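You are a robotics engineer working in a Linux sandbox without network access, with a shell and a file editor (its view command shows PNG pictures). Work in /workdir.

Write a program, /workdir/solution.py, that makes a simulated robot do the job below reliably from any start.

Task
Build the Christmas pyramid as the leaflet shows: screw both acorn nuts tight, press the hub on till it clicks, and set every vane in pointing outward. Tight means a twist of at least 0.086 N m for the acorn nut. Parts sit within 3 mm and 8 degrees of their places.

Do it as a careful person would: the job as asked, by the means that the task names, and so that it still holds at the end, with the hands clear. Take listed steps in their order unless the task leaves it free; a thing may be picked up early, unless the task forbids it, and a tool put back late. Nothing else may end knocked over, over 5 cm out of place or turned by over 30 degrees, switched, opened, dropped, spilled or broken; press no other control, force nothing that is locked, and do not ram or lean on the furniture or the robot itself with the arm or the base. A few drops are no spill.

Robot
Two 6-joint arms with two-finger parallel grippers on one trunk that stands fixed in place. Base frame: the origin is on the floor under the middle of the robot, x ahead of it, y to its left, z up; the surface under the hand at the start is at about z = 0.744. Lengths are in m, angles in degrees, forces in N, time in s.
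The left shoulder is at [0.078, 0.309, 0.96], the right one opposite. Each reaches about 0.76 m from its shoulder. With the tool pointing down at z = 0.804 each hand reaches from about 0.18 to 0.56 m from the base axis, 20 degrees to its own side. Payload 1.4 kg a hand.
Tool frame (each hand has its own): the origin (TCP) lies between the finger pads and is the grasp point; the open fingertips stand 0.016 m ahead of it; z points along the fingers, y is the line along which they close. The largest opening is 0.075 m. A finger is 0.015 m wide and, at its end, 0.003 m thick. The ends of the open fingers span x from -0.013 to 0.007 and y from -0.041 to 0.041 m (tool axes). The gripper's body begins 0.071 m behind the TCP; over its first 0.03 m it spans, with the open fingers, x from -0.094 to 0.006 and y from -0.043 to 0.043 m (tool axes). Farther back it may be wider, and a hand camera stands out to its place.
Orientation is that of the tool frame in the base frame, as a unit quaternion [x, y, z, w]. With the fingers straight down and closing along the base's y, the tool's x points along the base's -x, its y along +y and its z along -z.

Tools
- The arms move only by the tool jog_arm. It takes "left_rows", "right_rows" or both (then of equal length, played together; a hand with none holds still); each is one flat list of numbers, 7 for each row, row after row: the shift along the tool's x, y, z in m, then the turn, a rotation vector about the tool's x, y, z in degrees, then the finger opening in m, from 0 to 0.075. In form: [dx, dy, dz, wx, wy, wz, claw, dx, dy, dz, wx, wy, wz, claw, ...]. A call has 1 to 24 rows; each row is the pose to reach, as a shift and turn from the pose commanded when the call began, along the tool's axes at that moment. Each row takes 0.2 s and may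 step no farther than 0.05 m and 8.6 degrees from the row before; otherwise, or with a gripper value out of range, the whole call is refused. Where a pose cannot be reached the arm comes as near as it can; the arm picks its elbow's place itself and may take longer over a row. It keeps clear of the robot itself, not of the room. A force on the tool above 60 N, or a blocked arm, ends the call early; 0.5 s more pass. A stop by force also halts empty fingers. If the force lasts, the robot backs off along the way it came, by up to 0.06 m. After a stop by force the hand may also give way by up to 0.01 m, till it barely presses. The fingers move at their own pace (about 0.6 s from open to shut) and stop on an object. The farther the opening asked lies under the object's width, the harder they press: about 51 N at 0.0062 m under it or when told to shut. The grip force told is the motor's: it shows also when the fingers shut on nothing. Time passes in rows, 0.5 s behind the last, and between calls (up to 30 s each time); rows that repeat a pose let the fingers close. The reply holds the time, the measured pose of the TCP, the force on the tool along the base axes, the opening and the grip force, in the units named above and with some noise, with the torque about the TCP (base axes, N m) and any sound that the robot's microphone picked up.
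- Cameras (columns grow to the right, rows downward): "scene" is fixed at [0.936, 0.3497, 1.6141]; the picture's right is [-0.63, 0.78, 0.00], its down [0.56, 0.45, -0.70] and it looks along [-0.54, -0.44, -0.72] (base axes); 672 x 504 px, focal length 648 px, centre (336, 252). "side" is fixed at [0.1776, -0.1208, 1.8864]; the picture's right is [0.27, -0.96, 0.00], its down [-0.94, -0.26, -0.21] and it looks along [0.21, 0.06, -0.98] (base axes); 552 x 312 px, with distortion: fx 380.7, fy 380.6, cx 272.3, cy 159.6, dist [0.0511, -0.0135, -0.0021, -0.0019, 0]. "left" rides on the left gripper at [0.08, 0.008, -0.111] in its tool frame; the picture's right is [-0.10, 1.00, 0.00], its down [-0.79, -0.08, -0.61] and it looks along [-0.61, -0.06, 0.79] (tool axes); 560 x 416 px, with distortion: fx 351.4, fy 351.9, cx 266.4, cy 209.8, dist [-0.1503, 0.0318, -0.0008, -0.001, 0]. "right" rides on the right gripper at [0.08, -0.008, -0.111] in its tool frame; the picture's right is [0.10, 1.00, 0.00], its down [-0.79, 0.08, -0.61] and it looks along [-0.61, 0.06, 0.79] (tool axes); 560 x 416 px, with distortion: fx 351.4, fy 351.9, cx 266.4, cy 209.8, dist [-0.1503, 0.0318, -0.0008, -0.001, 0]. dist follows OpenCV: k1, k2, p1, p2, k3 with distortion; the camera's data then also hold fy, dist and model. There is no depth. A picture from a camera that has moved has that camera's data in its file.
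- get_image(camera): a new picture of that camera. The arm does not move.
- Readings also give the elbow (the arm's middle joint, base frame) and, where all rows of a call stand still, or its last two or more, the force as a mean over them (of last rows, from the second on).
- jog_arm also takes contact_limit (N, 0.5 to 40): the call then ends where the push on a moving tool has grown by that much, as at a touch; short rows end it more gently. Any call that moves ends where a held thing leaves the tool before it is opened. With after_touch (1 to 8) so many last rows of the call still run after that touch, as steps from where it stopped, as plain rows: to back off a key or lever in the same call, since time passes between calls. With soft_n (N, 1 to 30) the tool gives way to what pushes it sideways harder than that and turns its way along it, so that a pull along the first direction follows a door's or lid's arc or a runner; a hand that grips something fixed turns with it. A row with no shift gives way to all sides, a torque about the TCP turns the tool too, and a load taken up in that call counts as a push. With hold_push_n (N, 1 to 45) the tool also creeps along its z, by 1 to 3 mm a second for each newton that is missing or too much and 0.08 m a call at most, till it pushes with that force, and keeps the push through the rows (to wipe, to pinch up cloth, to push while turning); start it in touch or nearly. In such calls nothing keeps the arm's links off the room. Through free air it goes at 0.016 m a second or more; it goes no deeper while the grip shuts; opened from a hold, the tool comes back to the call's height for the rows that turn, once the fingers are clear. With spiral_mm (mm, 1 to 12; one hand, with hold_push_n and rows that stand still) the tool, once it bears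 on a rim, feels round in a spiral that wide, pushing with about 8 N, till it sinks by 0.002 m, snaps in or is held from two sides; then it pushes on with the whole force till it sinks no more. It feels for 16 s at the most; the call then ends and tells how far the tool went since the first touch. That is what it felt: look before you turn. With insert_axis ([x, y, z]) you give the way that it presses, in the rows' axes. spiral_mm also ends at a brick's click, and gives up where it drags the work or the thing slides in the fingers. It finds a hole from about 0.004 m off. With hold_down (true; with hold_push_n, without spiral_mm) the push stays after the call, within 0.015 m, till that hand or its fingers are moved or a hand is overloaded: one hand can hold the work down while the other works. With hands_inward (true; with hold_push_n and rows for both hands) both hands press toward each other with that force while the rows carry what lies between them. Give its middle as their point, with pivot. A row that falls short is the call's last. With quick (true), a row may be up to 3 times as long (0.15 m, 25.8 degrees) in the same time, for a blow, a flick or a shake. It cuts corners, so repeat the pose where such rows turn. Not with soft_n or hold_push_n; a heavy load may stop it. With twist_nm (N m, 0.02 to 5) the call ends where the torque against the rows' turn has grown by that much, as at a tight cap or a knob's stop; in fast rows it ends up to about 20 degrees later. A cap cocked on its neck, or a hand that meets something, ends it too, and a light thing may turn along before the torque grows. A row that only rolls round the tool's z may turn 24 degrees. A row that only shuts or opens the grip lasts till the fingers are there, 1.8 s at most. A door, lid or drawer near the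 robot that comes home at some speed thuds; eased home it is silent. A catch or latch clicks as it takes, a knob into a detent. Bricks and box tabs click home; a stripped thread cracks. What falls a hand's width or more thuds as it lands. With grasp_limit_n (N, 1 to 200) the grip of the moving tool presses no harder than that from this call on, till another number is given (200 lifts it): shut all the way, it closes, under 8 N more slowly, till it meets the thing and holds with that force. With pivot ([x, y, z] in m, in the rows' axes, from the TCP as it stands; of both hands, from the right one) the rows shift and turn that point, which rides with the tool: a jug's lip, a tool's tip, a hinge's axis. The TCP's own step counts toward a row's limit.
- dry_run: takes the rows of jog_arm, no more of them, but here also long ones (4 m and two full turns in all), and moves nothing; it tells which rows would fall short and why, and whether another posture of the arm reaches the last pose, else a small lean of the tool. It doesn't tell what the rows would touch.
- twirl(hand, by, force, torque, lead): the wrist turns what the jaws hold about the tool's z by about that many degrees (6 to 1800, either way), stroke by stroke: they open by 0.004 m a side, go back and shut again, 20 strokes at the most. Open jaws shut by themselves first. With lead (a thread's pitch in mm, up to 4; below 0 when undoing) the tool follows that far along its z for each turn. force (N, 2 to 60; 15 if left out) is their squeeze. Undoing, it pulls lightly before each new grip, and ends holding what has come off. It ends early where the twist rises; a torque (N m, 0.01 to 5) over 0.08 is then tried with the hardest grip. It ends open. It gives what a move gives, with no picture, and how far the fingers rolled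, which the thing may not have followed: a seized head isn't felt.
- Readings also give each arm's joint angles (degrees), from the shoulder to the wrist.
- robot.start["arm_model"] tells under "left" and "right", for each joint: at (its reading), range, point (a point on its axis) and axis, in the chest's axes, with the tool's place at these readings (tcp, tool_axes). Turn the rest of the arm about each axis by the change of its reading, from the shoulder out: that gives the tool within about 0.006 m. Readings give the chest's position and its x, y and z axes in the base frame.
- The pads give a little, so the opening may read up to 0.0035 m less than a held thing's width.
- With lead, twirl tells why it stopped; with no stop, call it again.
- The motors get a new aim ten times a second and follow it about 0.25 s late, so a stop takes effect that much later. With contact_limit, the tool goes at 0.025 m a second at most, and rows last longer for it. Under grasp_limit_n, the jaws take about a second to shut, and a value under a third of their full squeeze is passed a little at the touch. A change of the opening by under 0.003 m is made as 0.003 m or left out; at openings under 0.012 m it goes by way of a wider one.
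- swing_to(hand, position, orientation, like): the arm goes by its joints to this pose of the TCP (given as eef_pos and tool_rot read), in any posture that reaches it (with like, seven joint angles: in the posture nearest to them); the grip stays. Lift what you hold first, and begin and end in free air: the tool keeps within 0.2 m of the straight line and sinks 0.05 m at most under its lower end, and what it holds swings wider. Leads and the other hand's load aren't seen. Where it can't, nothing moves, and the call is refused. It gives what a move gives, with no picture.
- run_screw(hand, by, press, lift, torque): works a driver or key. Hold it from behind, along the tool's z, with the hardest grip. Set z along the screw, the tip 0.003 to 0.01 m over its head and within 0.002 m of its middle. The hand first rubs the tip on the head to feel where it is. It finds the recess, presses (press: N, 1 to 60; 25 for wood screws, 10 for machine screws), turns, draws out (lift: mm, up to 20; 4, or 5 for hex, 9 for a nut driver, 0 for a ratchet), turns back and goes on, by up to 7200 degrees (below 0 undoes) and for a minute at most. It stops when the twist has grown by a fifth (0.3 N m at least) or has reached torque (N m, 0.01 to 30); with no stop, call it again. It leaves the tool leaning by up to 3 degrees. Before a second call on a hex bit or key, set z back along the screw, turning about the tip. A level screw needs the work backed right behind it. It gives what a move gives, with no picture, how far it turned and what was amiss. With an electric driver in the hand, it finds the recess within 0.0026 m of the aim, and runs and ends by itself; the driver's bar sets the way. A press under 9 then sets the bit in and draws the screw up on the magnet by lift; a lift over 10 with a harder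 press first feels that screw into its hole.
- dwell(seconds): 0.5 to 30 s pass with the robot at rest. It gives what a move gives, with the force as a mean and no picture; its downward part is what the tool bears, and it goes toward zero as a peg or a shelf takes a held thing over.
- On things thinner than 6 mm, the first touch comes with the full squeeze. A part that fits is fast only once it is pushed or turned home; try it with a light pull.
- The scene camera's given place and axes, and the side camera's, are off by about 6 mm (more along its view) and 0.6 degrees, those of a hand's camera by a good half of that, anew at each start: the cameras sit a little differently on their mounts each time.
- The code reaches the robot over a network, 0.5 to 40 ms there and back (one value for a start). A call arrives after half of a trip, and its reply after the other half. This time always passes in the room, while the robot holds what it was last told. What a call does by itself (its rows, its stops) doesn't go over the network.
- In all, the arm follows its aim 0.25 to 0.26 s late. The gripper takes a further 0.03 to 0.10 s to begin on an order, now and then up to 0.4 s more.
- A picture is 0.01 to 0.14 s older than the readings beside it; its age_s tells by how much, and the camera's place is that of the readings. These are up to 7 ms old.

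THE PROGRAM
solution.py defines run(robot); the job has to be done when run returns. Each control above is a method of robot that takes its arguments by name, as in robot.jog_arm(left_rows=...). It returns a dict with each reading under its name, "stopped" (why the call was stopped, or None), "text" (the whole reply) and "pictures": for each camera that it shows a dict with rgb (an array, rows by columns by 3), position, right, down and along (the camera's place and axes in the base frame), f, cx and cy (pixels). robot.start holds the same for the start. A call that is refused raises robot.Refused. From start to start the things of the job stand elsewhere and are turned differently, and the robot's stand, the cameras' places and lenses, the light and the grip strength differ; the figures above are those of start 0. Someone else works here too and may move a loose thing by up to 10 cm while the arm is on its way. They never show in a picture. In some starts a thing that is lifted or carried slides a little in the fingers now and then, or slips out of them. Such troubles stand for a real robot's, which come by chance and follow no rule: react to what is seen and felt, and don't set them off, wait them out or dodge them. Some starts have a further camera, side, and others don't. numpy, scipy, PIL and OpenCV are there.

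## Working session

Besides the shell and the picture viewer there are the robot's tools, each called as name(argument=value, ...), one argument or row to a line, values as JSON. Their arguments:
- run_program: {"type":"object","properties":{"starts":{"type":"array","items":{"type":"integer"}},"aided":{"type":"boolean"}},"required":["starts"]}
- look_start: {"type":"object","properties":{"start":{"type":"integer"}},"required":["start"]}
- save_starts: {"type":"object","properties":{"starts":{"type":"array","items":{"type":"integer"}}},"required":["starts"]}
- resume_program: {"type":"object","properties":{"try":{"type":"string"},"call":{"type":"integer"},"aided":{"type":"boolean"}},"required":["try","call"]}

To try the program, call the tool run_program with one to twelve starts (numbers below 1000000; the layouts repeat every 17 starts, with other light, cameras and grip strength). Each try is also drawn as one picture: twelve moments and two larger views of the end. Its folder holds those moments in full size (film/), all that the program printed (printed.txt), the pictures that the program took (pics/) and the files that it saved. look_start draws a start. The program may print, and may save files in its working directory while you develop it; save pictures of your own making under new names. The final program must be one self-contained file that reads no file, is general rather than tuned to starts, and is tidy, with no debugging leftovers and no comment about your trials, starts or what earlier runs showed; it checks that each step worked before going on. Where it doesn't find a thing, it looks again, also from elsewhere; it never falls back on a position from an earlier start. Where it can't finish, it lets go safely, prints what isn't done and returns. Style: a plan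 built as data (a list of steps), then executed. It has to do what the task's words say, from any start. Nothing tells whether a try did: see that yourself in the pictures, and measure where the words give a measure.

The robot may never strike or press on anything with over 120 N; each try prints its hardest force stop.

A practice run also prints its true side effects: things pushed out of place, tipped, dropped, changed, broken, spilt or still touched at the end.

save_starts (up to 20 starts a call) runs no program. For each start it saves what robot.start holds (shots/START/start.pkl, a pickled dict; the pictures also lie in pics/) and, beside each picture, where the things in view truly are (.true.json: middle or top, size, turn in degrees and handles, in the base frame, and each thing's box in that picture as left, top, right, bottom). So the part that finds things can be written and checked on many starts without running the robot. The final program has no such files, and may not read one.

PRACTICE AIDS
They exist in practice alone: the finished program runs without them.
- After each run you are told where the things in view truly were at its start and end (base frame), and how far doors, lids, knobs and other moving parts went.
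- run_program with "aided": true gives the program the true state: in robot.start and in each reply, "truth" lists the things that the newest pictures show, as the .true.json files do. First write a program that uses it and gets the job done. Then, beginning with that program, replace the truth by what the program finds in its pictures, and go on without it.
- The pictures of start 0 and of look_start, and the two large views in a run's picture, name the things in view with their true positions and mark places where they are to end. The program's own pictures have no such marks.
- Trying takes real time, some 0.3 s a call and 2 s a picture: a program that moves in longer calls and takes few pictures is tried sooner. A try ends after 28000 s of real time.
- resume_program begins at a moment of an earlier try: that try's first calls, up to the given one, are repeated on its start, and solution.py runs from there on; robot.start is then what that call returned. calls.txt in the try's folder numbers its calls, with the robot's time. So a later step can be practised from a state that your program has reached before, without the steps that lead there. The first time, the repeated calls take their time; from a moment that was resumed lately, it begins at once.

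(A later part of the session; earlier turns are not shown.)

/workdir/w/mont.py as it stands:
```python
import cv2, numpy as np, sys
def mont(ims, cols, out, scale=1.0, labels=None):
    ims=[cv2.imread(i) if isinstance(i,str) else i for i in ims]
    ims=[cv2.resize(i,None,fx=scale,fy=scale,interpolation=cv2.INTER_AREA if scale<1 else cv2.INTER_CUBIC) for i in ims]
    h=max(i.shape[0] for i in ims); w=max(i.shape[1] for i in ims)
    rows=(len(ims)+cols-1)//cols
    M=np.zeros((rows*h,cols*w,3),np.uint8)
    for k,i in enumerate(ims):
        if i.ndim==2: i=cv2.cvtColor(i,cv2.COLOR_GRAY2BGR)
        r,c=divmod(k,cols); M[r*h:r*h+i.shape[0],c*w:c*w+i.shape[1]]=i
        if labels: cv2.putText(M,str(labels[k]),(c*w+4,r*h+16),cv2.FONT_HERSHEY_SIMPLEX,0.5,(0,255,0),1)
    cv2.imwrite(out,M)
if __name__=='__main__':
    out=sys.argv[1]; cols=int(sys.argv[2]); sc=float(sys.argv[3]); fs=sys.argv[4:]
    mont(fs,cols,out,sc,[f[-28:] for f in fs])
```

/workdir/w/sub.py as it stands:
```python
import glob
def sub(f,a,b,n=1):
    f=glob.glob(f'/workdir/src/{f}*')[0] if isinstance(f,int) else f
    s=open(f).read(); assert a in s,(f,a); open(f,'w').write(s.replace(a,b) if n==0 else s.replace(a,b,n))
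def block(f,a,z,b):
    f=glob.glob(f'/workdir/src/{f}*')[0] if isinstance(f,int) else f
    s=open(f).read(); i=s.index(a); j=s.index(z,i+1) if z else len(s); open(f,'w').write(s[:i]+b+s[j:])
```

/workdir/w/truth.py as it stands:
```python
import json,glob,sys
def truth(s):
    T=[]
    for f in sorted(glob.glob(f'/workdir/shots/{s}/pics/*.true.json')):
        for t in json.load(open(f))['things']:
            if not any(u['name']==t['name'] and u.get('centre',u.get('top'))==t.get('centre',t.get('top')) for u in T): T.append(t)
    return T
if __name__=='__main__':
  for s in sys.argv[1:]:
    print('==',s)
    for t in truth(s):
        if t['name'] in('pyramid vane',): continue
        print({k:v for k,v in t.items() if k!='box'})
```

```bash
cd /workdir && cat src/85_handle.py src/55_kinds.py
```

```text
# ---------------------------------------------------------------------------
# Taking parts up, setting them in and putting them down.
# ---------------------------------------------------------------------------

# A way to hold a part: the hand, the grip, and the tool's pose in the part's frame.
Hold = namedtuple("Hold", "hand grip tool")
HOVER, LIFT, SHOVE, SHUT = 12 * MM, 28 * MM, 25 * MM, 4 * MM


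def any_turn(costs, turns):
    """Hold costs if the part may be turned about its axis in so many ways (0: in all)."""
    count = costs.shape[-2]
    return np.min([np.roll(costs, k, axis=-2) for k in range(0, count, count // turns if turns else 1)], axis=0)


def fingertips_at(point):
    """Tool poses, turned and leaning in many ways, that have the lowest corner of the shut fingers at a point."""
    leans = pose(rot(np.outer(np.arange(-49, 50, 7) * DEG, Y)) @ DOWN)
    turns = (spin(np.radians(np.arange(0, 360, 15)))[:, None] @ leans).reshape(-1, 4, 4)
    tips = np.where(turns[:, 2, :1] < 0, [FINGER[0, 1], 0, 15], [FINGER[0, 2], 0, 15]) * MM
    return shift(point) @ turns @ shift(-tips)


class Handler:
    def __init__(self, bench, planner):
        self.bench, self.planner = bench, planner
        self.hold, self.origin, self.watchers = None, None, []

    # Choosing holds. Costs come by hand, pose, grip, yaw and lean.

    def costs(self, part, wheres, rise=LIFT, wanted=(True, True)):
        return np.array([self.planner.hold_costs(hand, part, wheres, rise, chosen)
                         for hand, chosen in zip(self.bench.hands, wanted)])

    def skewed(self, part):
        """The part's pose, and those that the pads may give it as they close."""
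        centre, plugged = at(*part.kind.grips[0].point), part.name in HOLDERS and part.tilt < 10 * DEG
        skews = [tilted(skew) for skew in ((0, 0), *(() if plugged else part.kind.skews))]
        return part.pose @ centre @ skews @ inverse(centre)

    def start_costs(self, part, wanted=(True, True)):
        costs = self.costs(part, self.skewed(part), LIFT, wanted)
        costs[:, 1:] += 0.8
        return costs + part.tried

    def seat_costs(self, part, wheres):
        """Costs of setting the part in, which are higher where the hand's camera does not see its foot."""
        feet = inverse(holds_on(part.kind)[0] @ self.bench.hands[0].eye)[..., :3, 3]
        costs = self.costs(part, wheres, part.kind.depth * MM + HOVER) + (angle_between(feet, Z) > 28 * DEG)
        return any_turn(costs, part.kind.turns)

    def cheapest(self, part, costs):
        """The hold with the least cost, and the number of its pose."""
        hand, where, grip, yaw, lean = np.unravel_index(np.argmin(costs), costs.shape)
        return Hold(self.bench.hands[hand], part.kind.grips[grip], holds_on(part.kind)[0][grip, yaw, lean]), where

    def free_spots(self, part):
        """Level places with room for a part: near it, between the arms and before each of them."""
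        bench, reach = self.bench, part.shape.radius + 8 * MM
        places = apply(bench.kit.pose, grid((-0.16, 0.12), (-0.15, 0.54), 0.015)).reshape(-1, 3)
        places[:, 2] = bench.floor(places)
        rings = bench.floor(places[:, None] + reach * spin(np.arange(12) * np.pi / 6)[:, :3, 0])
        places = places[(np.ptp(rings, axis=1) < MM) & (places[:, 2] < bench.kit.position[2] + MM)]
        crowd = np.vstack([apply(other.pose, other.dots) for other in bench.parts if other is not part]
                          + [apply(bench.kit.pose, np.array(RACK_PEGS + STAND_HOLES + BATTEN_ENDS) * MM)])
        room = norm((places[:, None] - crowd)[..., :2]).min(axis=1) - reach
        places, room, spots = places[room > 8 * MM], room[room > 8 * MM], []
        feet = [hand.arm.foot for hand in bench.hands]
        nearest = min(feet, key=lambda foot: norm(foot - part.position))
        anchors = [part.position, np.mean(feet, axis=0) + 0.2 * X, nearest + 0.42 * X]
        for anchor in anchors + [foot + 0.3 * X for foot in feet]:
            if len(places):
                spots.append(places[np.argmin(norm((places - anchor)[:, :2]) - 2 * np.minimum(room, 0.05))])
                apart = norm(places - spots[-1]) > 0.05
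                places, room = places[apart], room[apart]
        return spots

    def resting_places(self, part):
        """Poses in which the part can be let go, and for each the number of the one in which it comes to rest."""
        bench, kind, yaws = self.bench, part.kind, spin(np.radians(np.arange(0, 360, 30)))
        wheres = [bench.kit.pose @ at(*place) for place in HOLDERS.get(part.name, ())]
        wheres = [hole for hole in wheres if all(norm(other.position - hole[:3, 3]) > 20 * MM for other in bench.parts)]
        turns, tipped = [] if wheres else list(yaws if kind.turns else yaws[:1]), []
        if part.tilt > 10 * DEG:
            turns += [yaw @ tilted(rest) for rest in kind.rests[:kind.stops] for yaw in yaws]
            tipped = list(yaws @ tilted(kind.settle)) if kind.settle else []
        for x, y, _ in STAND_HOLES:
            nest = bench.kit.pose @ at(x, y, STAND_TOP + kind.patch.radius - 0.5)
            if all(norm(other.position - nest[:3, 3]) > 30 * MM for other in bench.parts):
                wheres += [nest @ yaw @ tilted((0, tilt)) @ inverse(at(*kind.patch.point))
                           for tilt in kind.nests for yaw in yaws]
        rests = list(range(len(wheres)))
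        for spot in self.free_spots(part):
            rests += list(len(wheres) + np.r_[np.arange(len(turns)), np.arange(len(tipped)) * bool(kind.turns)])
            wheres += [bench.landed(part.shape, shift(spot) @ turn @ shift(-part.shape.centre))
                       for turn in turns + tipped]
        return np.array(wheres), rests

    def stopover(self, part, ends):
        """The hold and the pose to put the part down in that begin the best way to the seat, if there is one."""
        wheres, rests = self.resting_places(part)
        if not rests:
            raise Trouble(f"there is no room to put the {part.name} down")
        kind, slants = part.kind, (wheres[:, None, None, None] @ holds_on(part.kind)[0])[..., 2, 1]
        steady = (np.abs(slants) < 0.01) | (part.name == "vane")
        unturned = self.costs(part, wheres, wanted=(steady, steady))
        there, onward = unturned if kind.turns == 1 else any_turn(unturned, 0), ends
        for _ in range(3):
            stops = there + 1.5 + (there + onward).min(axis=(0, 2, 3, 4), keepdims=True)[:, rests]
            onward = np.minimum(ends, stops.min(axis=1, keepdims=True))
        costs = self.start_costs(part).min(axis=1, keepdims=True) + stops
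        if costs.min() == np.inf:
            return None, None
        hand, index, grip, yaw, lean = np.unravel_index(np.argmin(costs), costs.shape)
        turn = kind.yaws[np.argmin(unturned[hand, index, grip, :, lean])] - kind.yaws[yaw] if kind.turns > 1 else 0
        return self.cheapest(part, costs)[0], wheres[index] @ spin(turn * DEG)

    def shove(self, part):
        """Pushes a part that cannot be gripped where it lies a little way, to where there is more room."""
        bench, planner, options = self.bench, self.planner, []
        dots, corners = apply(part.pose, part.dots), apply(part.pose, part.shape.corners) - part.middle
        others = [thing for thing in bench.things if thing is not part]
        for way in spin(np.arange(12) * np.pi / 6)[:, :3, 0]:
            if way @ bench.kit.pose[:3, 0] < 0 and apply(inverse(bench.kit.pose), part.middle)[0] < -140 * MM:
                continue
            track = dots + 3 * MM * Z + np.linspace(0.3, 1, 4)[:, None, None] * SHOVE * way
            onward = self.costs(part, [bench.landed(part.shape, shift(SHOVE * way) @ part.pose)]).min()
            if onward == np.inf or planner.gaps_to(others, track, 0.0).min() < 0:
                continue
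            point = part.middle + way * (np.min(corners @ way) - 7 * MM)
            point[2] = max(point[2] - 3 * MM, bench.floor(point) + 3 * MM)
            tools, stroke = fingertips_at(point), shift((SHOVE + 3 * MM) * way)
            for hand in bench.hands:
                costs = planner.costs(hand, tools, SHUT)
                for stage in (shift(LIFT * Z), stroke):
                    costs[costs < np.inf] += planner.costs(hand, stage @ tools[costs < np.inf], SHUT, part)
                options.append((onward + costs.min() / 3, hand, tools[np.argmin(costs)], stroke))
        cost, hand, tool, stroke = min(options, key=lambda option: option[0], default=[np.inf] * 4)
        part.sure = False
        if cost == np.inf:
            raise Cramped(f"the {part.name} cannot be taken where it lies")
        hand.opening = SHUT
        planner.go(hand, shift(LIFT * Z) @ tool)
        bench.look(hand)
        hand.glide(shift(LIFT * Z) @ tool, tool, stroke @ tool, shift(LIFT * Z) @ stroke @ tool, step=3 * MM)
        part.come_loose()
        part.local = stroke @ part.local

    # Gripping and letting go.

    def reach_for(self, part, hold):
        """Brings the open fingers before a part, and gives the view from there, as a list."""
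        hold.hand.opening = hold.grip.opening * MM
        self.planner.go(hold.hand, part.pose @ hold.tool @ at(0, 0, -hold.grip.back))
        return [self.bench.look(hold.hand)]

    def close_on(self, part, hold, squeeze):
        hand, tool = hold.hand, part.pose @ hold.tool
        self.hold, self.origin, self.watchers = hold, part.pose, [hand]
        hand.glide(tool @ at(0, 0, -hold.grip.back), tool @ at(0, 0, -6), free=True)
        hand.glide(tool, step=2 * MM)
        self.squeeze(part, squeeze)

    def squeeze(self, part, force):
        hand, grip, _ = self.hold
        hand.jaws((grip.width - part.kind.dent) * MM, force)
        if hand.empty or abs(hand.width / MM - grip.width + 1) > 2.2 + 0.06 * grip.width:
            if part.seat is None or part.kind.twist:
                part.come_loose()
            raise Trouble(f"the {part.name} is not between the fingers")

    def pick(self, part, hold, trust):
        """Lifts a loose part. The more trust there is in its place, the poorer its outline may match."""
        hand, before, cov = hold.hand, part.local, part.cov
        this_hold = np.all(holds_on(part.kind)[0] == hold.tool, axis=(-2, -1))
        wanted = [(each is hand) & this_hold for each in self.bench.hands]
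        skewed = self.skewed(part)[self.cheapest(part, self.start_costs(part, wanted))[1]]
        part.tried = part.tried + 1.5 * maximum_filter(np.array(wanted), (1, 9, 99, 3))[:, None]
        across, hold = hold.tool[:3, 1], hold._replace(tool=inverse(part.pose) @ skewed @ hold.tool)
        views = self.reach_for(part, hold)
        fit = self.bench.measure(part, views, cov + spread((2.5, 2.5, 0.3), (0.2, 0.2, 2 * bool(part.kind.folds))))
        if fit.count < 15:
            part.local = before
        elif fit.quality < 0.5 - trust:
            part.local, part.cov, part.sure = before, cov, False
            raise Trouble(f"the {part.name} is not where it was")
        self.close_on(part, hold, part.kind.squeeze)
        part.fix_to(hand.tool)
        hand.held, part.sure = part, False
        centre = apply(part.local, np.array(hold.grip.point) * MM)
        squared = pose(tilt_onto(part.local[:3, :3] @ across, Y), centre * [1, 0, 1])
        part.local = squared @ shift(-centre) @ part.local
        hand.glide(shift(LIFT * Z) @ hand.pose)

    def let_go(self):
        (hand, grip, _), self.hold = self.hold, None
        if hand.held is not None:
            hand.held.fix_to(None)
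            hand.held = None
        hand.jaws(grip.opening * MM)
        hand.glide(hand.pose @ at(0, 0, -grip.back), step=6 * MM)
        self.bench.jolt()

    # Carrying and setting in.

    def carry(self, wheres, rise):
        """Brings the held part above the handiest of these poses. Gives that pose's number."""
        hand, grip, _ = self.hold
        part, count = hand.held, hand.held.kind.turns or 48
        wheres = np.array(wheres)[:, None] @ spin(2 * np.pi * np.arange(count) / count)
        tools = wheres.reshape(-1, 4, 4) @ inverse(part.local)
        above = shift(rise * Z) @ tools
        seated = self.planner.costs(hand, tools, grip.opening * MM, least=-2.5 * MM)
        costs = seated + 8 * tools[:, 2, 1] ** 2 + 0.3 * norm(difference(above, hand.pose)[:, 3:])
        for stage in (above, tools @ at(0, 0, -grip.back)):
            alive = costs < np.inf
            costs[alive] += self.planner.costs(hand, stage[alive], grip.opening * MM, least=-2.5 * MM)
        for turned in range(1, int(part.kind.twist / 360 * count) + 1):
            costs += np.minimum(np.roll(seated.reshape(-1, count), turned, axis=1).ravel(), 5) / 8
        if costs.min() == np.inf:
            raise Cramped(f"the {part.name} cannot be set down as it is held")
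        self.planner.go(hand, above[np.argmin(costs)])
        return np.argmin(costs) // count

    def watch(self, tool):
        """Has the other hand look on from the side, for a hand's own camera is a poor judge of distance."""
        hand, grip, _ = self.hold
        helper, self.watchers = hand.partner, [hand]
        vantage = self.planner.vantage(hand, np.array([tool, tool @ at(0, 0, -grip.back)]))
        if vantage is not None:
            helper.opening, self.watchers = OPEN, [helper, hand]
            with contextlib.suppress(Trouble):
                self.planner.travel(helper, vantage)

    def work_alone(self):
        self.watchers = [self.hold.hand]
        self.planner.park(self.hold.hand.partner)

    def sight(self, host):
        """Finds where the host is, and how the held part sits in the fingers, where it may have slid."""
        part, views, found = self.hold.hand.held, self.bench.looks(self.watchers), []
        before, carried = part.local, lever(part.local[:3, 3] - PAD)
        if part.kind.turns > 1:
            # From so far off, a tenon tells less of its turn than is known already.
            about = np.r_[0, 0, 0, part.local[:3, 2]]
            carried = (np.eye(6) - np.outer(about, about)) @ carried
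        self.bench.follow(host, views)
        for cov, tries in ((spread((1.5, 0.5, 1.5), (1.5, 3, 1)), 40), (spread((5, 0.8, 5), (3, 14, 4)), 200)):
            part.local = before
            fit = self.bench.measure(part, views, carried @ cov @ carried.T, tries)
            found.append((fit.evidence - 0.03 * len(found) * fit.count, part.local))
        _, part.local = max(found + [(0, before)], key=lambda entry: entry[0])

    def poise(self, tool):
        """Comes down to a pose, again and again, till the held part is well in line."""
        hand = self.hold.hand
        for attempt in range(7):
            hand.glide(shift(4 * MM * Z) @ tool, tool, step=2 * MM, free=True)
            miss = hand.held.position - (tool @ hand.held.local)[:3, 3]
            if norm(miss[:2]) < (0.5 + 0.1 * attempt) * MM:
                break

    def lower(self, tool, twists):
        """Lowers the held part bit by bit. Tells whether it got down.

        Where it catches, the hand feels round, and then again after each of these twists about the part's axis.
        """
        hand, part, depth = self.hold.hand, self.hold.hand.held, self.hold.hand.held.kind.depth
        heights = np.linspace(depth - 4.5, -2, int(depth / 6) + 1) if depth > 8 else [-2]
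        home, circle = tool @ part.local, np.vstack([spin(np.arange(9) * np.pi / 4)[:, :3, 0], np.zeros(3)])
        self.bench.jolt()
        for height in np.array(heights) * MM:
            feels = [(1.2 * MM, 0), (2.4 * MM, 0)] + [(1.2 * MM, twist) for twist in twists]
            hand.glide(shift(height * Z) @ tool, step=1.5 * MM)
            while hand.pose[2, 3] - tool[2, 3] > max(height, 0) + 2.5 * MM:
                if not feels:
                    return False
                radius, twist = feels.pop(0)
                part.local = part.local @ spin(twist)
                tool = home @ inverse(part.local)
                hand.glide(*shift(radius * circle + height * Z) @ tool, step=1.5 * MM)
        hand.press(-part.kind.push * Z)
        return True

    def insert(self, seats):
        """Sets the held part into one of these seats, and keeps hold of it."""
        hand, part, kind = self.hold.hand, self.hold.hand.held, self.hold.hand.held.kind
        rise, seat, misses = kind.depth * MM + HOVER, None, 0
        for _ in range(8):
            if seat is None:
                seat = seats[self.carry([seat.pose for seat in seats], rise)]
                self.watch(part.home(seat) @ inverse(part.local))
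            self.sight(seat.parent)
            tool = part.home(seat) @ inverse(part.local)
            way = difference(shift(rise * Z) @ tool, hand.pose)
            room = hand.line(shift(rise * Z) @ tool, tool, 4 * MM)[1].min()
            if norm(way[:3] * [1, 1, 0.5]) > 8 * MM or norm(way[3:]) > 10 * DEG or room < 2 * DEG:
                seat = None
                continue
            # A tenon that misses may be turned: each try sweeps on from the last but one, left and right by turns.
            sweep = (-1) ** misses * 15 * DEG if kind.turns > 1 and misses else 0
            tool = shift(RANDOM.normal(size=3) * [1, 1, 0] * min(0.2 * misses, 1) * MM) @ tool
            self.poise(shift((kind.depth + 4.5) * MM * Z) @ tool)
            if self.lower(tool, [sweep / 3] * 3 if sweep else []) or misses > 2:
                self.sight(seat.parent)
                if part.sits_in(seat, min(0.5 + 0.1 * misses, 0.8) * min(kind.depth, 8)):
                    return seat
            if "other arm" in hand.reply["text"]:
                self.work_alone()
            hand.glide(pose(hand.pose[:3, :3], tool[:3, 3] + rise * Z), step=3 * MM)
            if sweep:
                part.local, seat = part.local @ spin(-misses * sweep), None
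            misses += 1
        raise Trouble(f"the {part.name} does not go in")

    def put_down(self, where):
        hand, part, kit = self.hold.hand, self.hold.hand.held, self.bench.kit
        place = Node(inverse(kit.pose) @ where, parent=kit)
        if part.name in HOLDERS and where[2, 2] > 0.99:
            self.insert([place])
            part.sure = True
        else:
            self.carry([where], LIFT)
            self.watchers = [hand]
            self.sight(kit)
            tool = part.home(place) @ inverse(part.local)
            hand.glide(shift(16 * MM * Z) @ tool, shift(-MM * Z) @ tool, step=2.5 * MM)
        self.let_go()
        part.local, part.cov = part.home(place), spread(1, 1)

    def give_back(self):
        """Frees the fingers. What they hold goes back where it came from: by sight, or else the way it came."""
        if self.hold and self.hold.hand.held:
            with contextlib.suppress(Trouble):
                self.put_down(self.origin)
        if self.hold and self.hold.hand.held:
            tool = self.origin @ self.hold.tool
            self.planner.go(self.hold.hand, shift(LIFT * Z) @ tool)
            self.hold.hand.glide(shift(2 * MM * Z) @ tool, step=2.5 * MM)
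        if self.hold:
            self.let_go()

    def wind(self, angle, torque):
        """Turns the held part on its seat, as far toward this angle as the hand is free."""
        hand, grip, _ = self.hold
        self.work_alone()
        tools = swung(hand.pose, hand.held.position, np.linspace(0, angle, int(abs(angle) / (5 * DEG)) + 2)[1:])
        free = np.maximum.accumulate(self.planner.costs(hand, tools, grip.opening * MM, least=-2.5 * MM)) < np.inf
        if free.any():
            hand.follow(hand.solve(tools[free])[0], twist_nm=torque)


# A grip: where the pads lie on the part, how wide the part is there, how wide the jaws open for it and the way back
# to be clear of the part (mm), what it costs beside the part's other grips, and its roll about the part's x axis.
Grip = namedtuple("Grip", "point width opening back cost roll", defaults=(0,))
# The patch that a part is spotted by: its paint if it has a striking one, its middle and its radius (mm).
Patch = namedtuple("Patch", "paint point radius")


@dataclass(eq=False)
class Kind:
    shape: Shape
    count: int
    patch: Patch
    grips: list
    depth: float                           # how far it goes into or over its seat (mm)
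    weight: float                          # N
    rests: list                            # tilts about x and y in which it can lie besides standing
    stops: int = 1                         # how many of these it may be put down in
    settle: tuple = ()                     # a tilt from which it falls the right way when let go
    slant: float = 0.42                    # the sine of the steepest line along which jaws can close on it
    nests: tuple = ()                      # if it is as round as a ball: tilts in which it lies steady on a hole
    grain: float = 0                       # the share of an outline that its ribs or its grain bear out by chance
    squeeze: float = 30                    # N
    dent: float = np.inf                   # if it is frail: by how many mm the jaws may close in on it
    push: float = 4                        # N, to seat it
    folds: int = 0                         # how many turns about its axis look alike (0: all)
    two_sided: bool = False                # whether it is the same upside down
    turns: int = 0                         # in how many turns it fits its seat (0: all)
    yaws: tuple = tuple(range(0, 360, 15))  # the turns about its axis in which it can be gripped
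    skews: tuple = ()                      # tilts about x and y that the closing pads may give it
    twist: float = 0                       # degrees that it is turned on its seat before it is let go
    play: tuple = (0.3, 0.3)               # mm and degrees that it can move once it is built in
    askew: float = 6.5                     # degrees that it may seem to be off, and yet be in its seat


UPSIDE_DOWN = (0, 180)
KINDS = {
    "carousel": Kind(carousel_shape(), 1, Patch(None, (0, 0, 9), 44),
                     [Grip((0, 0, 44), 13, 36, 50, 0), Grip((0, 0, 135), 4.8, 30, 45, 1)],
                     depth=PIN_TOP - WASHER_TOP, weight=0.5, rests=[(0, 106)], settle=(0, 20), folds=2,
                     play=((0.6, 0.6, 0.3), (0.6, 0.6, 7))),
    "hub": Kind(hub_shape(), 1, Patch(None, (0, 0, 12), 26),
                [Grip((0, 0, 10), 54, 72, 30, 0), Grip((0, 0, 4), 54, 72, 30, 3)],
                depth=HUB_BORE, weight=0.2, rests=[(0, 90), UPSIDE_DOWN], settle=(0, 25), push=8, folds=6,
                grain=0.15, play=((1.5, 1.5, 0.8), (0.7, 0.7, 7))),
    "tea light": Kind(light_shape(), 4, Patch(None, (0, 0, 13), 18),
                      [Grip((0, 0, 14.5), 37.8, 56, 30, 0), Grip((0, 0, 16), 37.8, 48, 30, 0.5)],
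                      depth=CUP_DEPTH, weight=0.14, rests=[(0, 90)], settle=(0, 25), squeeze=7, dent=2.6, push=3,
                      askew=4.5),
    "spruce": Kind(spruce_shape(), 1, Patch("green", (0, 0, 21), 12),
                   [Grip((0, 0, 21), 23.5, 42, 48, 0), Grip((0, 0, 21), 23.5, 32, 48, 1)],
                   depth=RECESS_DEPTH, weight=0.06, rests=[(0, 101)], settle=(0, 16), squeeze=25, push=3),
    "nut": Kind(nut_shape(), 2, Patch("red", (0, 0, 8.5), 11),
                [Grip((0, 0, 11), 23.4, opening, 32, cost) for opening, cost in ((38, 0), (31, 1), (27, 2))],
                depth=2.6, weight=0.05, rests=[(0, 139), UPSIDE_DOWN], settle=(0, 40), nests=(101, 115), grain=0.15,
                squeeze=20, push=2.5, twist=90, play=((1.5, 1.5, 0.5), 0.2), askew=40),
    "angel": Kind(angel_shape(), 1, Patch(None, (0, 0, 21), 12),
                  [Grip((0, 0, 17), 24.5, 42, 52, 0), Grip((0, 0, 17), 24.5, 33, 52, 1)],
                  depth=RECESS_DEPTH, weight=0.06, rests=[(0, 99)], settle=(0, 17), squeeze=25, push=3),
    "pillar": Kind(pillar_shape(), 2, Patch(None, (0, 0, 62), 50),
                   [Grip((0, 0, 112), 20.5, 42, 50, 0)] + [Grip((0, 0, z), 17, 30, 40, 100 / z) for z in (92, 66, 44)],
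                   depth=TENON, weight=0.25, rests=[(0, 90)], folds=4, turns=4, play=(0.5, (0.8, 0.8, 0))),
    "beam": Kind(beam_shape(), 1, Patch(None, (0, 0, 8), 60),
                 [Grip((0, y, 8), 24.5, 42, 60, abs(y) / 25) for y in (0, -22, 22, -44, 44)],
                 depth=WASHER_TOP + SPINDLE_TOP - BEAM_SEAT, weight=0.25, rests=[(0, 90)], folds=2, turns=1,
                 two_sided=True, yaws=(90, 270), skews=((0, -9), (0, 9)), play=((2, 2, 0.3), (0.2, 0.2, 1))),
    "vane": Kind(vane_shape(), 6, Patch(None, (70, 0, 20), 22),
                 [Grip((x, 0, z), 6.9, 22, 35, cost) for x, z, cost in ((9, 21, 0), (16, 21, 0.3), (4, 23, 1))]
                 + [Grip((14, 0, 15), 6.9, 22, 35, 3), Grip((15, -1.5, 18.2), 12.4, 19, 30, 0, 90)],
                 depth=PEG, weight=0.04, rests=[(-85, -13.5), (-36.6, 10.4), (140, 0), (164, 0)], stops=2,
                 settle=(-112, 0), slant=0.95, skews=((25, 0),), push=3, askew=5.5,
                 folds=1, turns=1, yaws=(0, 180), play=(0.3, 2)),
}
ROTOR = ("carousel", "hub")
HOLDERS = {"vane": RACK_PEGS, "pillar": STAND_HOLES}


class Part(Node):
    """A piece of the kit. Once it is built in, it has a seat and rides on the piece that holds it."""

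    def __init__(self, name, where, parent=None):
        self.kind = KINDS[name]
        super().__init__(where, spread((1, 1, 0.3), 0.3), parent, self.kind.shape, name)
        self.seat, self.sure, self.fast = None, parent is not None, False
        self.tried = 0  # added to the costs of holds like those that were tried on it
        low, high = self.shape.corners.min(axis=0), self.shape.corners.max(axis=0)
        axes = [np.linspace(a, b, 2 * int((b - a) / (14 * MM)) + 3) for a, b in zip(low, high)]
        dots = np.stack(np.meshgrid(*axes), axis=-1).reshape(-1, 3)
        self.dots = dots[self.shape.distance(dots, 4 * MM) < 2.5 * MM]

    @property
    def tilt(self):
        return angle_between(self.axis, Z)

    @property
    def patch(self):
        return apply(self.pose, np.array(self.kind.patch.point) * MM)

    def home(self, seat):
        """The nearest pose in which the part fits a seat."""
        yaw, turns = heading((inverse(seat.pose) @ self.pose)[:3, 0]), self.kind.turns
        return seat.pose @ spin(yaw - wrapped(yaw, 2 * np.pi / turns) if turns else yaw)

    def sits_in(self, seat, proud=2.3):
        """Whether the part is at a seat, and stands out of it by less than so many millimetres."""
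        miss = difference(self.pose, self.home(seat))
        return norm(miss[:2]) < 6 * MM and -8 < miss[2] / MM < proud and norm(miss[3:]) < self.kind.askew * DEG

    def is_over(self, seat):
        """Whether the part is in the way of another one of its kind that is to go into this seat."""
        return self.shape.distance(apply(inverse(self.home(seat)) @ self.pose, self.dots), 10 * MM).min() < 4 * MM

    def build_in(self, seat):
        self.local, self.parent = inverse(seat.parent.pose) @ self.home(seat), seat.parent
        self.seat, self.sure, self.cov = seat, True, spread(*self.kind.play)

    def come_loose(self):
        self.fix_to(None)
        self.seat, self.sure = None, False
```

```bash
cd /workdir && cat w/dbg.py && cat w/e126.py && grep -n "grip" w/mock.py | head
```

```text
from harness import *
import harness
T0=time.time(); CUR=[None]
def hooks():
    sys.stdout=open('log.txt','w',buffering=1)
    LO=Bench.locate; PL=Fit.place
    def place(s,*a):
        if sys._getframe(1).f_code.co_name=='locate': CUR[0]=s.quality
        return PL(s,*a)
    def locate(s,hand,view):
        CUR[0]=0; r=LO(s,hand,view); view.quality=CUR[0] if r else 0; return r
    Fit.place,Bench.locate=place,locate
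    L=Bench.look
    def look(s,hand):
        b=hand.pose; q0=hand.joints; b0=s.base.pose; su=[p for p in s.parts if p.sure]; v=L(s,hand); v.n=s.robot.n; d=tw(difference(hand.pose,b)); e=tw(difference(s.base.pose,b0))[[0,1,5]]
        print('  look',s.robot.n,hand.side[0],'q %.2f'%v.quality,np.round(d,1),'base',np.round(e,1),'LOOK?' if v.quality<.5 else '',*['DOUBT '+p.name for p in su if not p.sure],*(['creep',np.round((hand.joints-q0)/DEG,2)] if abs(hand.joints-q0).max()>.1*DEG else [])); return v
    Bench.look=look
    M=Bench.measure
    def measure(s,part,views,*a,**k):
        b=part.local; f=M(s,part,views,*a,**k); who=sys._getframe(1).f_code.co_name
        if who not in('fitted','rummage') and not(who=='still_there' and part.seat is None and(f.quality>.5 or f.count<20)): print('  %s'%who,part.name,'q %.2f'%f.quality,f.count,np.round(tw(difference(part.local,b)),1),*(['%.2f/%d'%(o.support().mean(),len(o.points)) for o in f.outlines] if len(views)>1 else []))
        if who=='pick': snap(s,views[-1])
        return f
    Bench.measure=measure
    F=Bench.follow
    def follow(s,part,views):
        b=part.local; r=F(s,part,views)
        if part in s.parts: print('  follow',part.name,np.round(tw(difference(part.local,b)),1),np.round(part.local[:3,3]/MM,1))
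        for v in views: snap(s,v)
        return r
    Bench.follow=follow
    def wrap(cls,name,before=None,after=None):
        f=getattr(cls,name)
        def g(s,*a,**k):
            if before: before(s,*a,**k)
            r=f(s,*a,**k)
            if after: after(r,s,*a,**k)
            return r
        setattr(cls,name,g)
    kp=lambda b,p:'%s %s tilt %.0f'%(p.name,np.round(apply(inverse(b.kit.pose),p.position)/MM),p.tilt/DEG)
    wrap(Finder,'examine',after=lambda r,s,*a:r[0]>.42 and print('  examine %.2f'%r[0],kp(s.bench,r[1])))
    wrap(Finder,'inspect',lambda s,p,*a:print(' inspect',kp(s.bench,p)),lambda r,s,p,*a:[snap(s.bench,v) for v in r])
    wrap(Finder,'spot',after=lambda r,s,V:[snap(s.bench,v) for v in V])
    def ch(s,p,c):
        who=sys._getframe(2).f_code.co_name; i=np.unravel_index(np.argmin(c),c.shape)
        if who!='pick': print(' choose',who,p.name,'LR'[i[0]],'pose',i[1],'grip',i[2],'yaw',p.kind.yaws[i[3]],'lean',LEANS[i[4]],'cost %.1f'%c.min())
    wrap(Handler,'cheapest',ch)
    wrap(Handler,'squeeze',after=lambda r,s,p,f:st(s.hold.hand,'  grip %d %s'%(s.bench.robot.n,np.round(tw(difference(s.hold.hand.pose,p.pose@s.hold.tool)),1))))
    wrap(Hand,'jaws',after=lambda r,h,o,f=None:f and sys._getframe(3).f_code.co_name!='screw_tight' and sys._getframe(4).f_code.co_name!='screw_tight' and st(h,'  jaws %d'%h.robot.n))
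    wrap(Handler,'poise',after=lambda r,s,t:print('  poised',s.bench.robot.n,np.round(tw(difference(s.hold.hand.held.pose,t@s.hold.hand.held.local)),1)))
    wrap(Handler,'lower',after=lambda r,s,t,*a:st(s.hold.hand,'  lowered %d %s %s'%(s.bench.robot.n,r,np.round(tw(difference(s.hold.hand.pose,t)),1))))
    wrap(Handler,'put_down',lambda s,w:print(' put_down',np.round(apply(inverse(s.bench.kit.pose),w[:3,3])/MM),np.round(w[:3,2],2)))
    def si(r,p,seat,*a):
        d=tw(difference(p.pose,p.home(seat)))
        if norm(d[:3])<25 and(not r or a): print('  sits' if r else '  SITS NOT',np.round(d,1))
    wrap(Part,'sits_in',after=si)
    def fo(r,h,path,free=False,**k):
        who=sys._getframe(2).f_code.co_name
        if who=='twist' or 'twist_nm' in k: st(h,'  %s %d j6 %.1f'%(who,h.robot.n,h.joints[5]/DEG))
    wrap(Hand,'follow',after=fo)
    def step(J,stp,attempt):
        n=J.bench.robot.n; print('==',stp.action,stp.name,'attempt',attempt,'call',n,'t %.0f'%max(h.reply['t'] for h in J.bench.hands),'wall %.0f cpu %.0f'%(time.time()-T0,time.process_time()))
        pickle.dump((J.bench,J.results),open(f'ck_{n}.pkl','wb'))
    for n in('set_in','screw_tight','press_home','check'): wrap(Job,n,step)
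    wrap(Handler,'watch',after=lambda r,s,t:print('  watch',s.bench.robot.n,len(s.watchers),'angle %.0f dist %.0f'%(angle_between(*[s.hold.hand.held.position-h.camera.position for h in s.bench.hands])/DEG,norm(s.hold.hand.held.position-s.watchers[0].camera.position)/MM)))
def full(robot,limit=99):
    hooks(); mp=sol.make_plan; sol.make_plan=lambda:mp()[:limit]
    try: sol.run(Rob(robot))
    except Exception: traceback.print_exc(file=sys.stdout)
    print('END wall %.0f cpu %.0f'%(time.time()-T0,time.process_time()))
def resume(robot,f,limit=99):
    hooks(); b,k=restore(robot,f); J=mkjob(b); J.results=k; J.plan=J.plan[:len(k)+limit]
    try:
        for h in b.hands: h.note(robot.start)
        J.carry_out(); print('undone',J.undone())
    except Exception: traceback.print_exc(file=sys.stdout)
    print('END wall %.0f cpu %.0f'%(time.time()-T0,time.process_time())); return J
def trace():
    S=Hand.send
    def send(s,commands,**k):
        r=S(s,commands,**k); d=tw(difference(s.arm.forward(s.joints),s.command))
        print('   >',s.robot.n,s.side[0],sys._getframe(3).f_code.co_name,len(commands),np.round(s.joints/DEG).astype(int),np.round((commands[-1]-s.joints)/DEG,1),np.round(d[:3],1),'A' if s.adrift else ''); return r
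    Hand.send=send
def drops(odds,seed=0,most=1):
    """practice only: opens the fingers somewhere along a carry"""
    rng=np.random.default_rng(seed); F=Hand.follow; G=Rob.__getattr__; plan=[None]
    def follow(s,path,free=False,**k):
        p=s.held
        if p is not None and 'travel' in [sys._getframe(i).f_code.co_name for i in(1,2)] and len(path)>6 and getattr(p,'drops',0)<most and rng.random()<odds.get(p.name,0):
            p.drops=getattr(p,'drops',0)+1; plan[0]=int(rng.integers(0,min(int(len(path)*.7),18)))
        return F(s,path,free,**k)
    Hand.follow=follow
    def ga(s,k):
        f=G(s,k)
        if k!='jog_arm': return f
        def g(**kw):
            if plan[0] is None: return f(**kw)
            key=[a for a in kw if a.endswith('_rows')][0]; R=np.array(kw[key]).reshape(-1,7); n=min(plan[0],len(R)-1); plan[0]=None
            R=R[:n+3]; R[n:,6]=.075; kw[key]=R.ravel().tolist(); r=f(**kw); r['stopped']='x'; r['text']+=' left the tool'; print('  FORCED DROP row',n); return r
        return g
    Rob.__getattr__=ga
from sub import *
sub(55,"""    push: float = 4                        # N, to seat it
""","""    dent: float = np.inf                   # if it is frail: by how many mm the jaws may close in on it
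    push: float = 4                        # N, to seat it
""")
sub(55,"settle=(0, 25), squeeze=5, askew=4.5),","settle=(0, 25), squeeze=7, dent=2.6, push=3,\n                      askew=4.5),")
sub(85,"""        hand.jaws(0, force)
        if abs(""","""        hand.jaws((grip.width - part.kind.dent) * MM, force)
        if hand.empty or abs(""")
sub(60,'''("left the tool" in reply["text"] or self.width < 1.5 * MM)''','''("left the tool" in reply["text"] or self.empty)''')
9:            r.update({h.side+k:v for k,v in {'_eef_pos':T[:3,3],'_tool_rot':Rotation.from_matrix(T[:3,:3]).as_quat(),'_joint angles':j,'_gripper_width':s.w[h.side],'_ft_force':[0,0,0],'_wrist_torque':[0,0,.2],'_grip_force':0}.items()})
19:                s.w[h.side]=R[-1,6] or s.J.handler.hold.grip.width*MM-MM
```

```bash
cd /workdir && ls runs | tail -20 && grep -h "jaws\|grip " runs/048_*/log.txt | head -60; sed -n 1,40p w/harness.py
```

```text
047_start120
047_start123
047_start125
047_start128
048_start113
048_start115
found0.pkl
found1.pkl
found10.pkl
found11.pkl
found12.pkl
found2.pkl
found3.pkl
found4.pkl
found6.pkl
found7.pkl
found8.pkl
found9.pkl
route1.pkl
route6.pkl
 choose take carousel L pose 0 grip 0 yaw 165 lean -14 cost 0.9
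   > 47 jaws 7 w 12.9 G 26.9 F [ 0.7 -0.1 -0.2] {'grasp_limit_n': 30}
  jaws 47 w 12.9 g 26.9 F [ 0.7 -0.1 -0.2] T [0.04 0.05 0.  ]
  grip 47 [-0.1 -0.7  1.  -0.  -0.  -0.1] w 12.9 g 26.9 F [ 0.7 -0.1 -0.2] T [0.04 0.05 0.  ]
 choose take spruce L pose 0 grip 0 yaw 120 lean -35 cost 1.5
   > 88 jaws 7 w 22.4 G 22.1 F [ 1.  -0.7 -1.2] {'grasp_limit_n': 25}
  jaws 88 w 22.4 g 22.1 F [ 1.  -0.7 -1.2] T [0.   0.03 0.03]
  grip 88 [-1.5  1.7 -0.6  0.4  0.3  0.1] w 22.4 g 22.1 F [ 1.  -0.7 -1.2] T [0.   0.03 0.03]
 choose take angel L pose 0 grip 0 yaw 255 lean -35 cost 2.4
   > 114 jaws 7 w 22.8 G 21.5 F [ 0.   0.5 -0.5] {'grasp_limit_n': 25}
  jaws 114 w 22.8 g 21.5 F [ 0.   0.5 -0.5] T [-0.02  0.01  0.  ]
  grip 114 [2.2 1.  1.  0.3 0.  0.4] w 22.8 g 21.5 F [ 0.   0.5 -0.5] T [-0.02  0.01  0.  ]
 choose take tea light R pose 0 grip 0 yaw 75 lean 0 cost 1.1
   > 151 jaws 7 w 35.7 G 7.3 F [-0.6 -0.3  0.3] {'grasp_limit_n': 5}
  jaws 151 w 35.7 g 7.3 F [-0.6 -0.3  0.3] T [ 0.01  0.01 -0.01]
  grip 151 [-0.2  1.3 -0.2  0.2 -0.1  0. ] w 35.7 g 7.3 F [-0.6 -0.3  0.3] T [ 0.01  0.01 -0.01]
 choose take tea light L pose 0 grip 0 yaw 60 lean -7 cost 1.3
   > 176 jaws 7 w 35.7 G 5.7 F [-0.3 -0.6  0. ] {'grasp_limit_n': 5}
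  jaws 176 w 35.7 g 5.7 F [-0.3 -0.6  0. ] T [-0.02  0.    0.03]
  grip 176 [ 0.8 -0.7  0.2 -0.1 -0.2 -0.2] w 35.7 g 5.7 F [-0.3 -0.6  0. ] T [-0.02  0.    0.03]
 choose take tea light L pose 0 grip 0 yaw 330 lean -21 cost 1.5
   > 199 jaws 7 w 33.0 G 12.2 F [-0.2 -0.6  0.5] {'grasp_limit_n': 5}
  jaws 199 w 33.0 g 12.2 F [-0.2 -0.6  0.5] T [ 0.01 -0.01  0.  ]
  grip 199 [ 0.4  1.1  0.1 -0.1 -0.2  0.2] w 33.0 g 12.2 F [-0.2 -0.6  0.5] T [ 0.01 -0.01  0.  ]
 choose take tea light L pose 0 grip 0 yaw 180 lean 0 cost 1.5
   > 228 jaws 7 w 32.6 G 14.0 F [-1.4 -0.5  0.3] {'grasp_limit_n': 5}
  jaws 228 w 32.6 g 14.0 F [-1.4 -0.5  0.3] T [0.03 0.01 0.01]
  grip 228 [ 0.2  0.6 -0.6  0.4 -0.   0.2] w 32.6 g 14.0 F [-1.4 -0.5  0.3] T [0.03 0.01 0.01]
 choose take carousel L pose 0 grip 0 yaw 225 lean -28 cost 2.2
   > 53 jaws 7 w 12.5 G 27.3 F [-1.4  1.2 -0.8] {'grasp_limit_n': 30}
  jaws 53 w 12.5 g 27.3 F [-1.4  1.2 -0.8] T [ 0.01 -0.02  0.02]
  grip 53 [ 1.1 -1.6  2.1 -0.3 -0.4  0.2] w 12.5 g 27.3 F [-1.4  1.2 -0.8] T [ 0.01 -0.02  0.02]
 choose take spruce L pose 0 grip 0 yaw 15 lean -35 cost 1.7
   > 78 jaws 7 w 23.0 G 22.4 F [-1.2 -0.5  0.7] {'grasp_limit_n': 25}
  jaws 78 w 23.0 g 22.4 F [-1.2 -0.5  0.7] T [ 0.01 -0.01  0.01]
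  grip 78 [-1.5  0.4 -0.9  0.1  0.4 -0. ] w 23.0 g 22.4 F [-1.2 -0.5  0.7] T [ 0.01 -0.01  0.01]
 choose take angel L pose 0 grip 0 yaw 0 lean -180 cost inf
 choose turn_rotor carousel R pose 0 grip 1 yaw 345 lean 14 cost 1.6
   > 107 jaws 7 w 4.6 G 13.4 F [-1.4 -0.8 -0.4] {'grasp_limit_n': 15}
  jaws 107 w 4.6 g 13.4 F [-1.4 -0.8 -0.4] T [-0.01  0.01  0.01]
  grip 107 [-0.4  0.   1.7 -0.   0.2 -0.2] w 4.6 g 13.4 F [-1.4 -0.8 -0.4] T [-0.01  0.01  0.01]
 choose take angel L pose 0 grip 0 yaw 105 lean -14 cost 2.1
   > 119 jaws 7 w 24.5 G 22.4 F [-0.3  0.1  1. ] {'grasp_limit_n': 25}
  jaws 119 w 24.5 g 22.4 F [-0.3  0.1  1. ] T [-0.01  0.    0.02]
  grip 119 [-0.1 -1.4  0.3 -0.2  0.1 -0.1] w 24.5 g 22.4 F [-0.3  0.1  1. ] T [-0.01  0.    0.02]
 choose take tea light R pose 0 grip 0 yaw 120 lean 0 cost 1.1
   > 143 jaws 7 w 36.2 G 6.4 F [-1.2  0.2  1.2] {'grasp_limit_n': 5}
  jaws 143 w 36.2 g 6.4 F [-1.2  0.2  1.2] T [0.01 0.   0.01]
  grip 143 [-1.8 -0.2  0.2 -0.2  0.2  0.1] w 36.2 g 6.4 F [-1.2  0.2  1.2] T [0.01 0.   0.01]
 choose take tea light L pose 0 grip 0 yaw 150 lean 28 cost 2.7
   > 170 jaws 7 w 35.8 G 6.6 F [-0.3  0.5  0.8] {'grasp_limit_n': 5}
  jaws 170 w 35.8 g 6.6 F [-0.3  0.5  0.8] T [ 0.04 -0.03  0.03]
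  grip 170 [-0.4  0.4  0.2  0.4  0.2  0.3] w 35.8 g 6.6 F [-0.3  0.5  0.8] T [ 0.04 -0.03  0.03]
 choose take tea light L pose 0 grip 0 yaw 180 lean 21 cost 1.7
   > 194 jaws 7 w 31.8 G 10.3 F [-0.5  1.   0.8] {'grasp_limit_n': 5}
  jaws 194 w 31.8 g 10.3 F [-0.5  1.   0.8] T [-0.03  0.02 -0.01]
 choose take tea light L pose 0 grip 0 yaw 15 lean -21 cost 2.1
   > 207 jaws 7 w 33.0 G 10.1 F [-0.1 -0.2  0.1] {'grasp_limit_n': 5}
  jaws 207 w 33.0 g 10.1 F [-0.1 -0.2  0.1] T [-0.01 -0.02 -0.01]
  grip 207 [ 0.8  0.7  0.4 -0.  -0.   0.1] w 33.0 g 10.1 F [-0.1 -0.2  0.1] T [-0.01 -0.02 -0.01]
"""dev harness: builds sol.py from src, wraps the robot, checkpoints"""
import glob,sys,os,pickle,time,json,types,traceback
sys.path.insert(0,'/workdir/w')
sol=types.ModuleType('sol'); sys.modules['sol']=sol
for _f in sorted(glob.glob('/workdir/src/*.py')): exec(compile(open(_f).read(),_f,'exec'),sol.__dict__)
from sol import *
from truth import truth
from mont import mont
np.set_printoptions(suppress=True,precision=2,linewidth=200)
_s=open('/workdir/w/dev.py').read(); exec(_s[_s.index('def draw'):])
def kitpose(T):
    g=lambda n:np.array([t['centre'] for t in T if n in t['name']])
    v=g('vane');p=g('pillar');b=g('beam'); u=p.mean(0)-v.mean(0); a=np.arctan2(u[1],u[0])-np.arctan2(0.59,0.112)
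    R=rot(a*Z); return pose(R,np.vstack([v,p,b]).mean(0)-R@np.array([(-23.9*6+88*2-160)/9+1,(-260*6+660)/9,(25.7*6+73*2+13)/9])*MM)
REAL=[None]
class Rob:
    def __init__(s,r): REAL[0]=r; s.n=0
    def __getstate__(s): return dict(n=s.n)
    def __setstate__(s,d): s.__dict__.update(d)
    def __getattr__(s,k):
        a=getattr(REAL[0],k)
        if k in('start','Refused'): return a
        def f(**kw):
            s.n+=1; r=a(**kw)
            odd=[l for l in r.get('text','').split('\n') if l and not l.startswith(('left_','right_','chest','t:','left joints allow','right joints allow'))]
            if odd and k!='get_image': print('  !!',s.n,k,odd)
            return r
        return f
def _vs(v): d=dict(v.__dict__); return dict(picture=dict(rgb=v.rgb.astype(np.uint8),f=v.focal[0],fy=v.focal[1],cx=v.centre[0]+.5,cy=v.centre[1]+.5,dist=v.lens),camera=v.camera,blockers=v.blockers,quality=d.get('quality',0))
def _vl(v,d): View.__init__(v,d['picture'],d['camera'],d['blockers']); v.quality=d['quality']
View.__getstate__=_vs; View.__setstate__=_vl
def ck(obj,n): pickle.dump(obj,open(f'ck_{n}.pkl','wb')); print('CHECKPOINT',n)
def hook_look():
    L=Bench.look
    def look(s,hand,*a,**k):
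        b=hand.pose; b0=s.base.pose; v=L(s,hand,*a,**k); print('  look',s.robot.n,hand.side,'q %.2f'%v.quality,tw(difference(hand.pose,b)),'base',tw(difference(s.base.pose,b0))[[0,1,5]]); v.n=s.robot.n; return v
    Bench.look=look
    M=Bench.measure
    def measure(s,part,views,*a,**k):
        b=part.local; f=M(s,part,views,*a,**k); print('  measure',part.name,'q %.2f'%f.quality,f.count,tw(difference(part.local,b))); snap(s,views[-1]); return f
```

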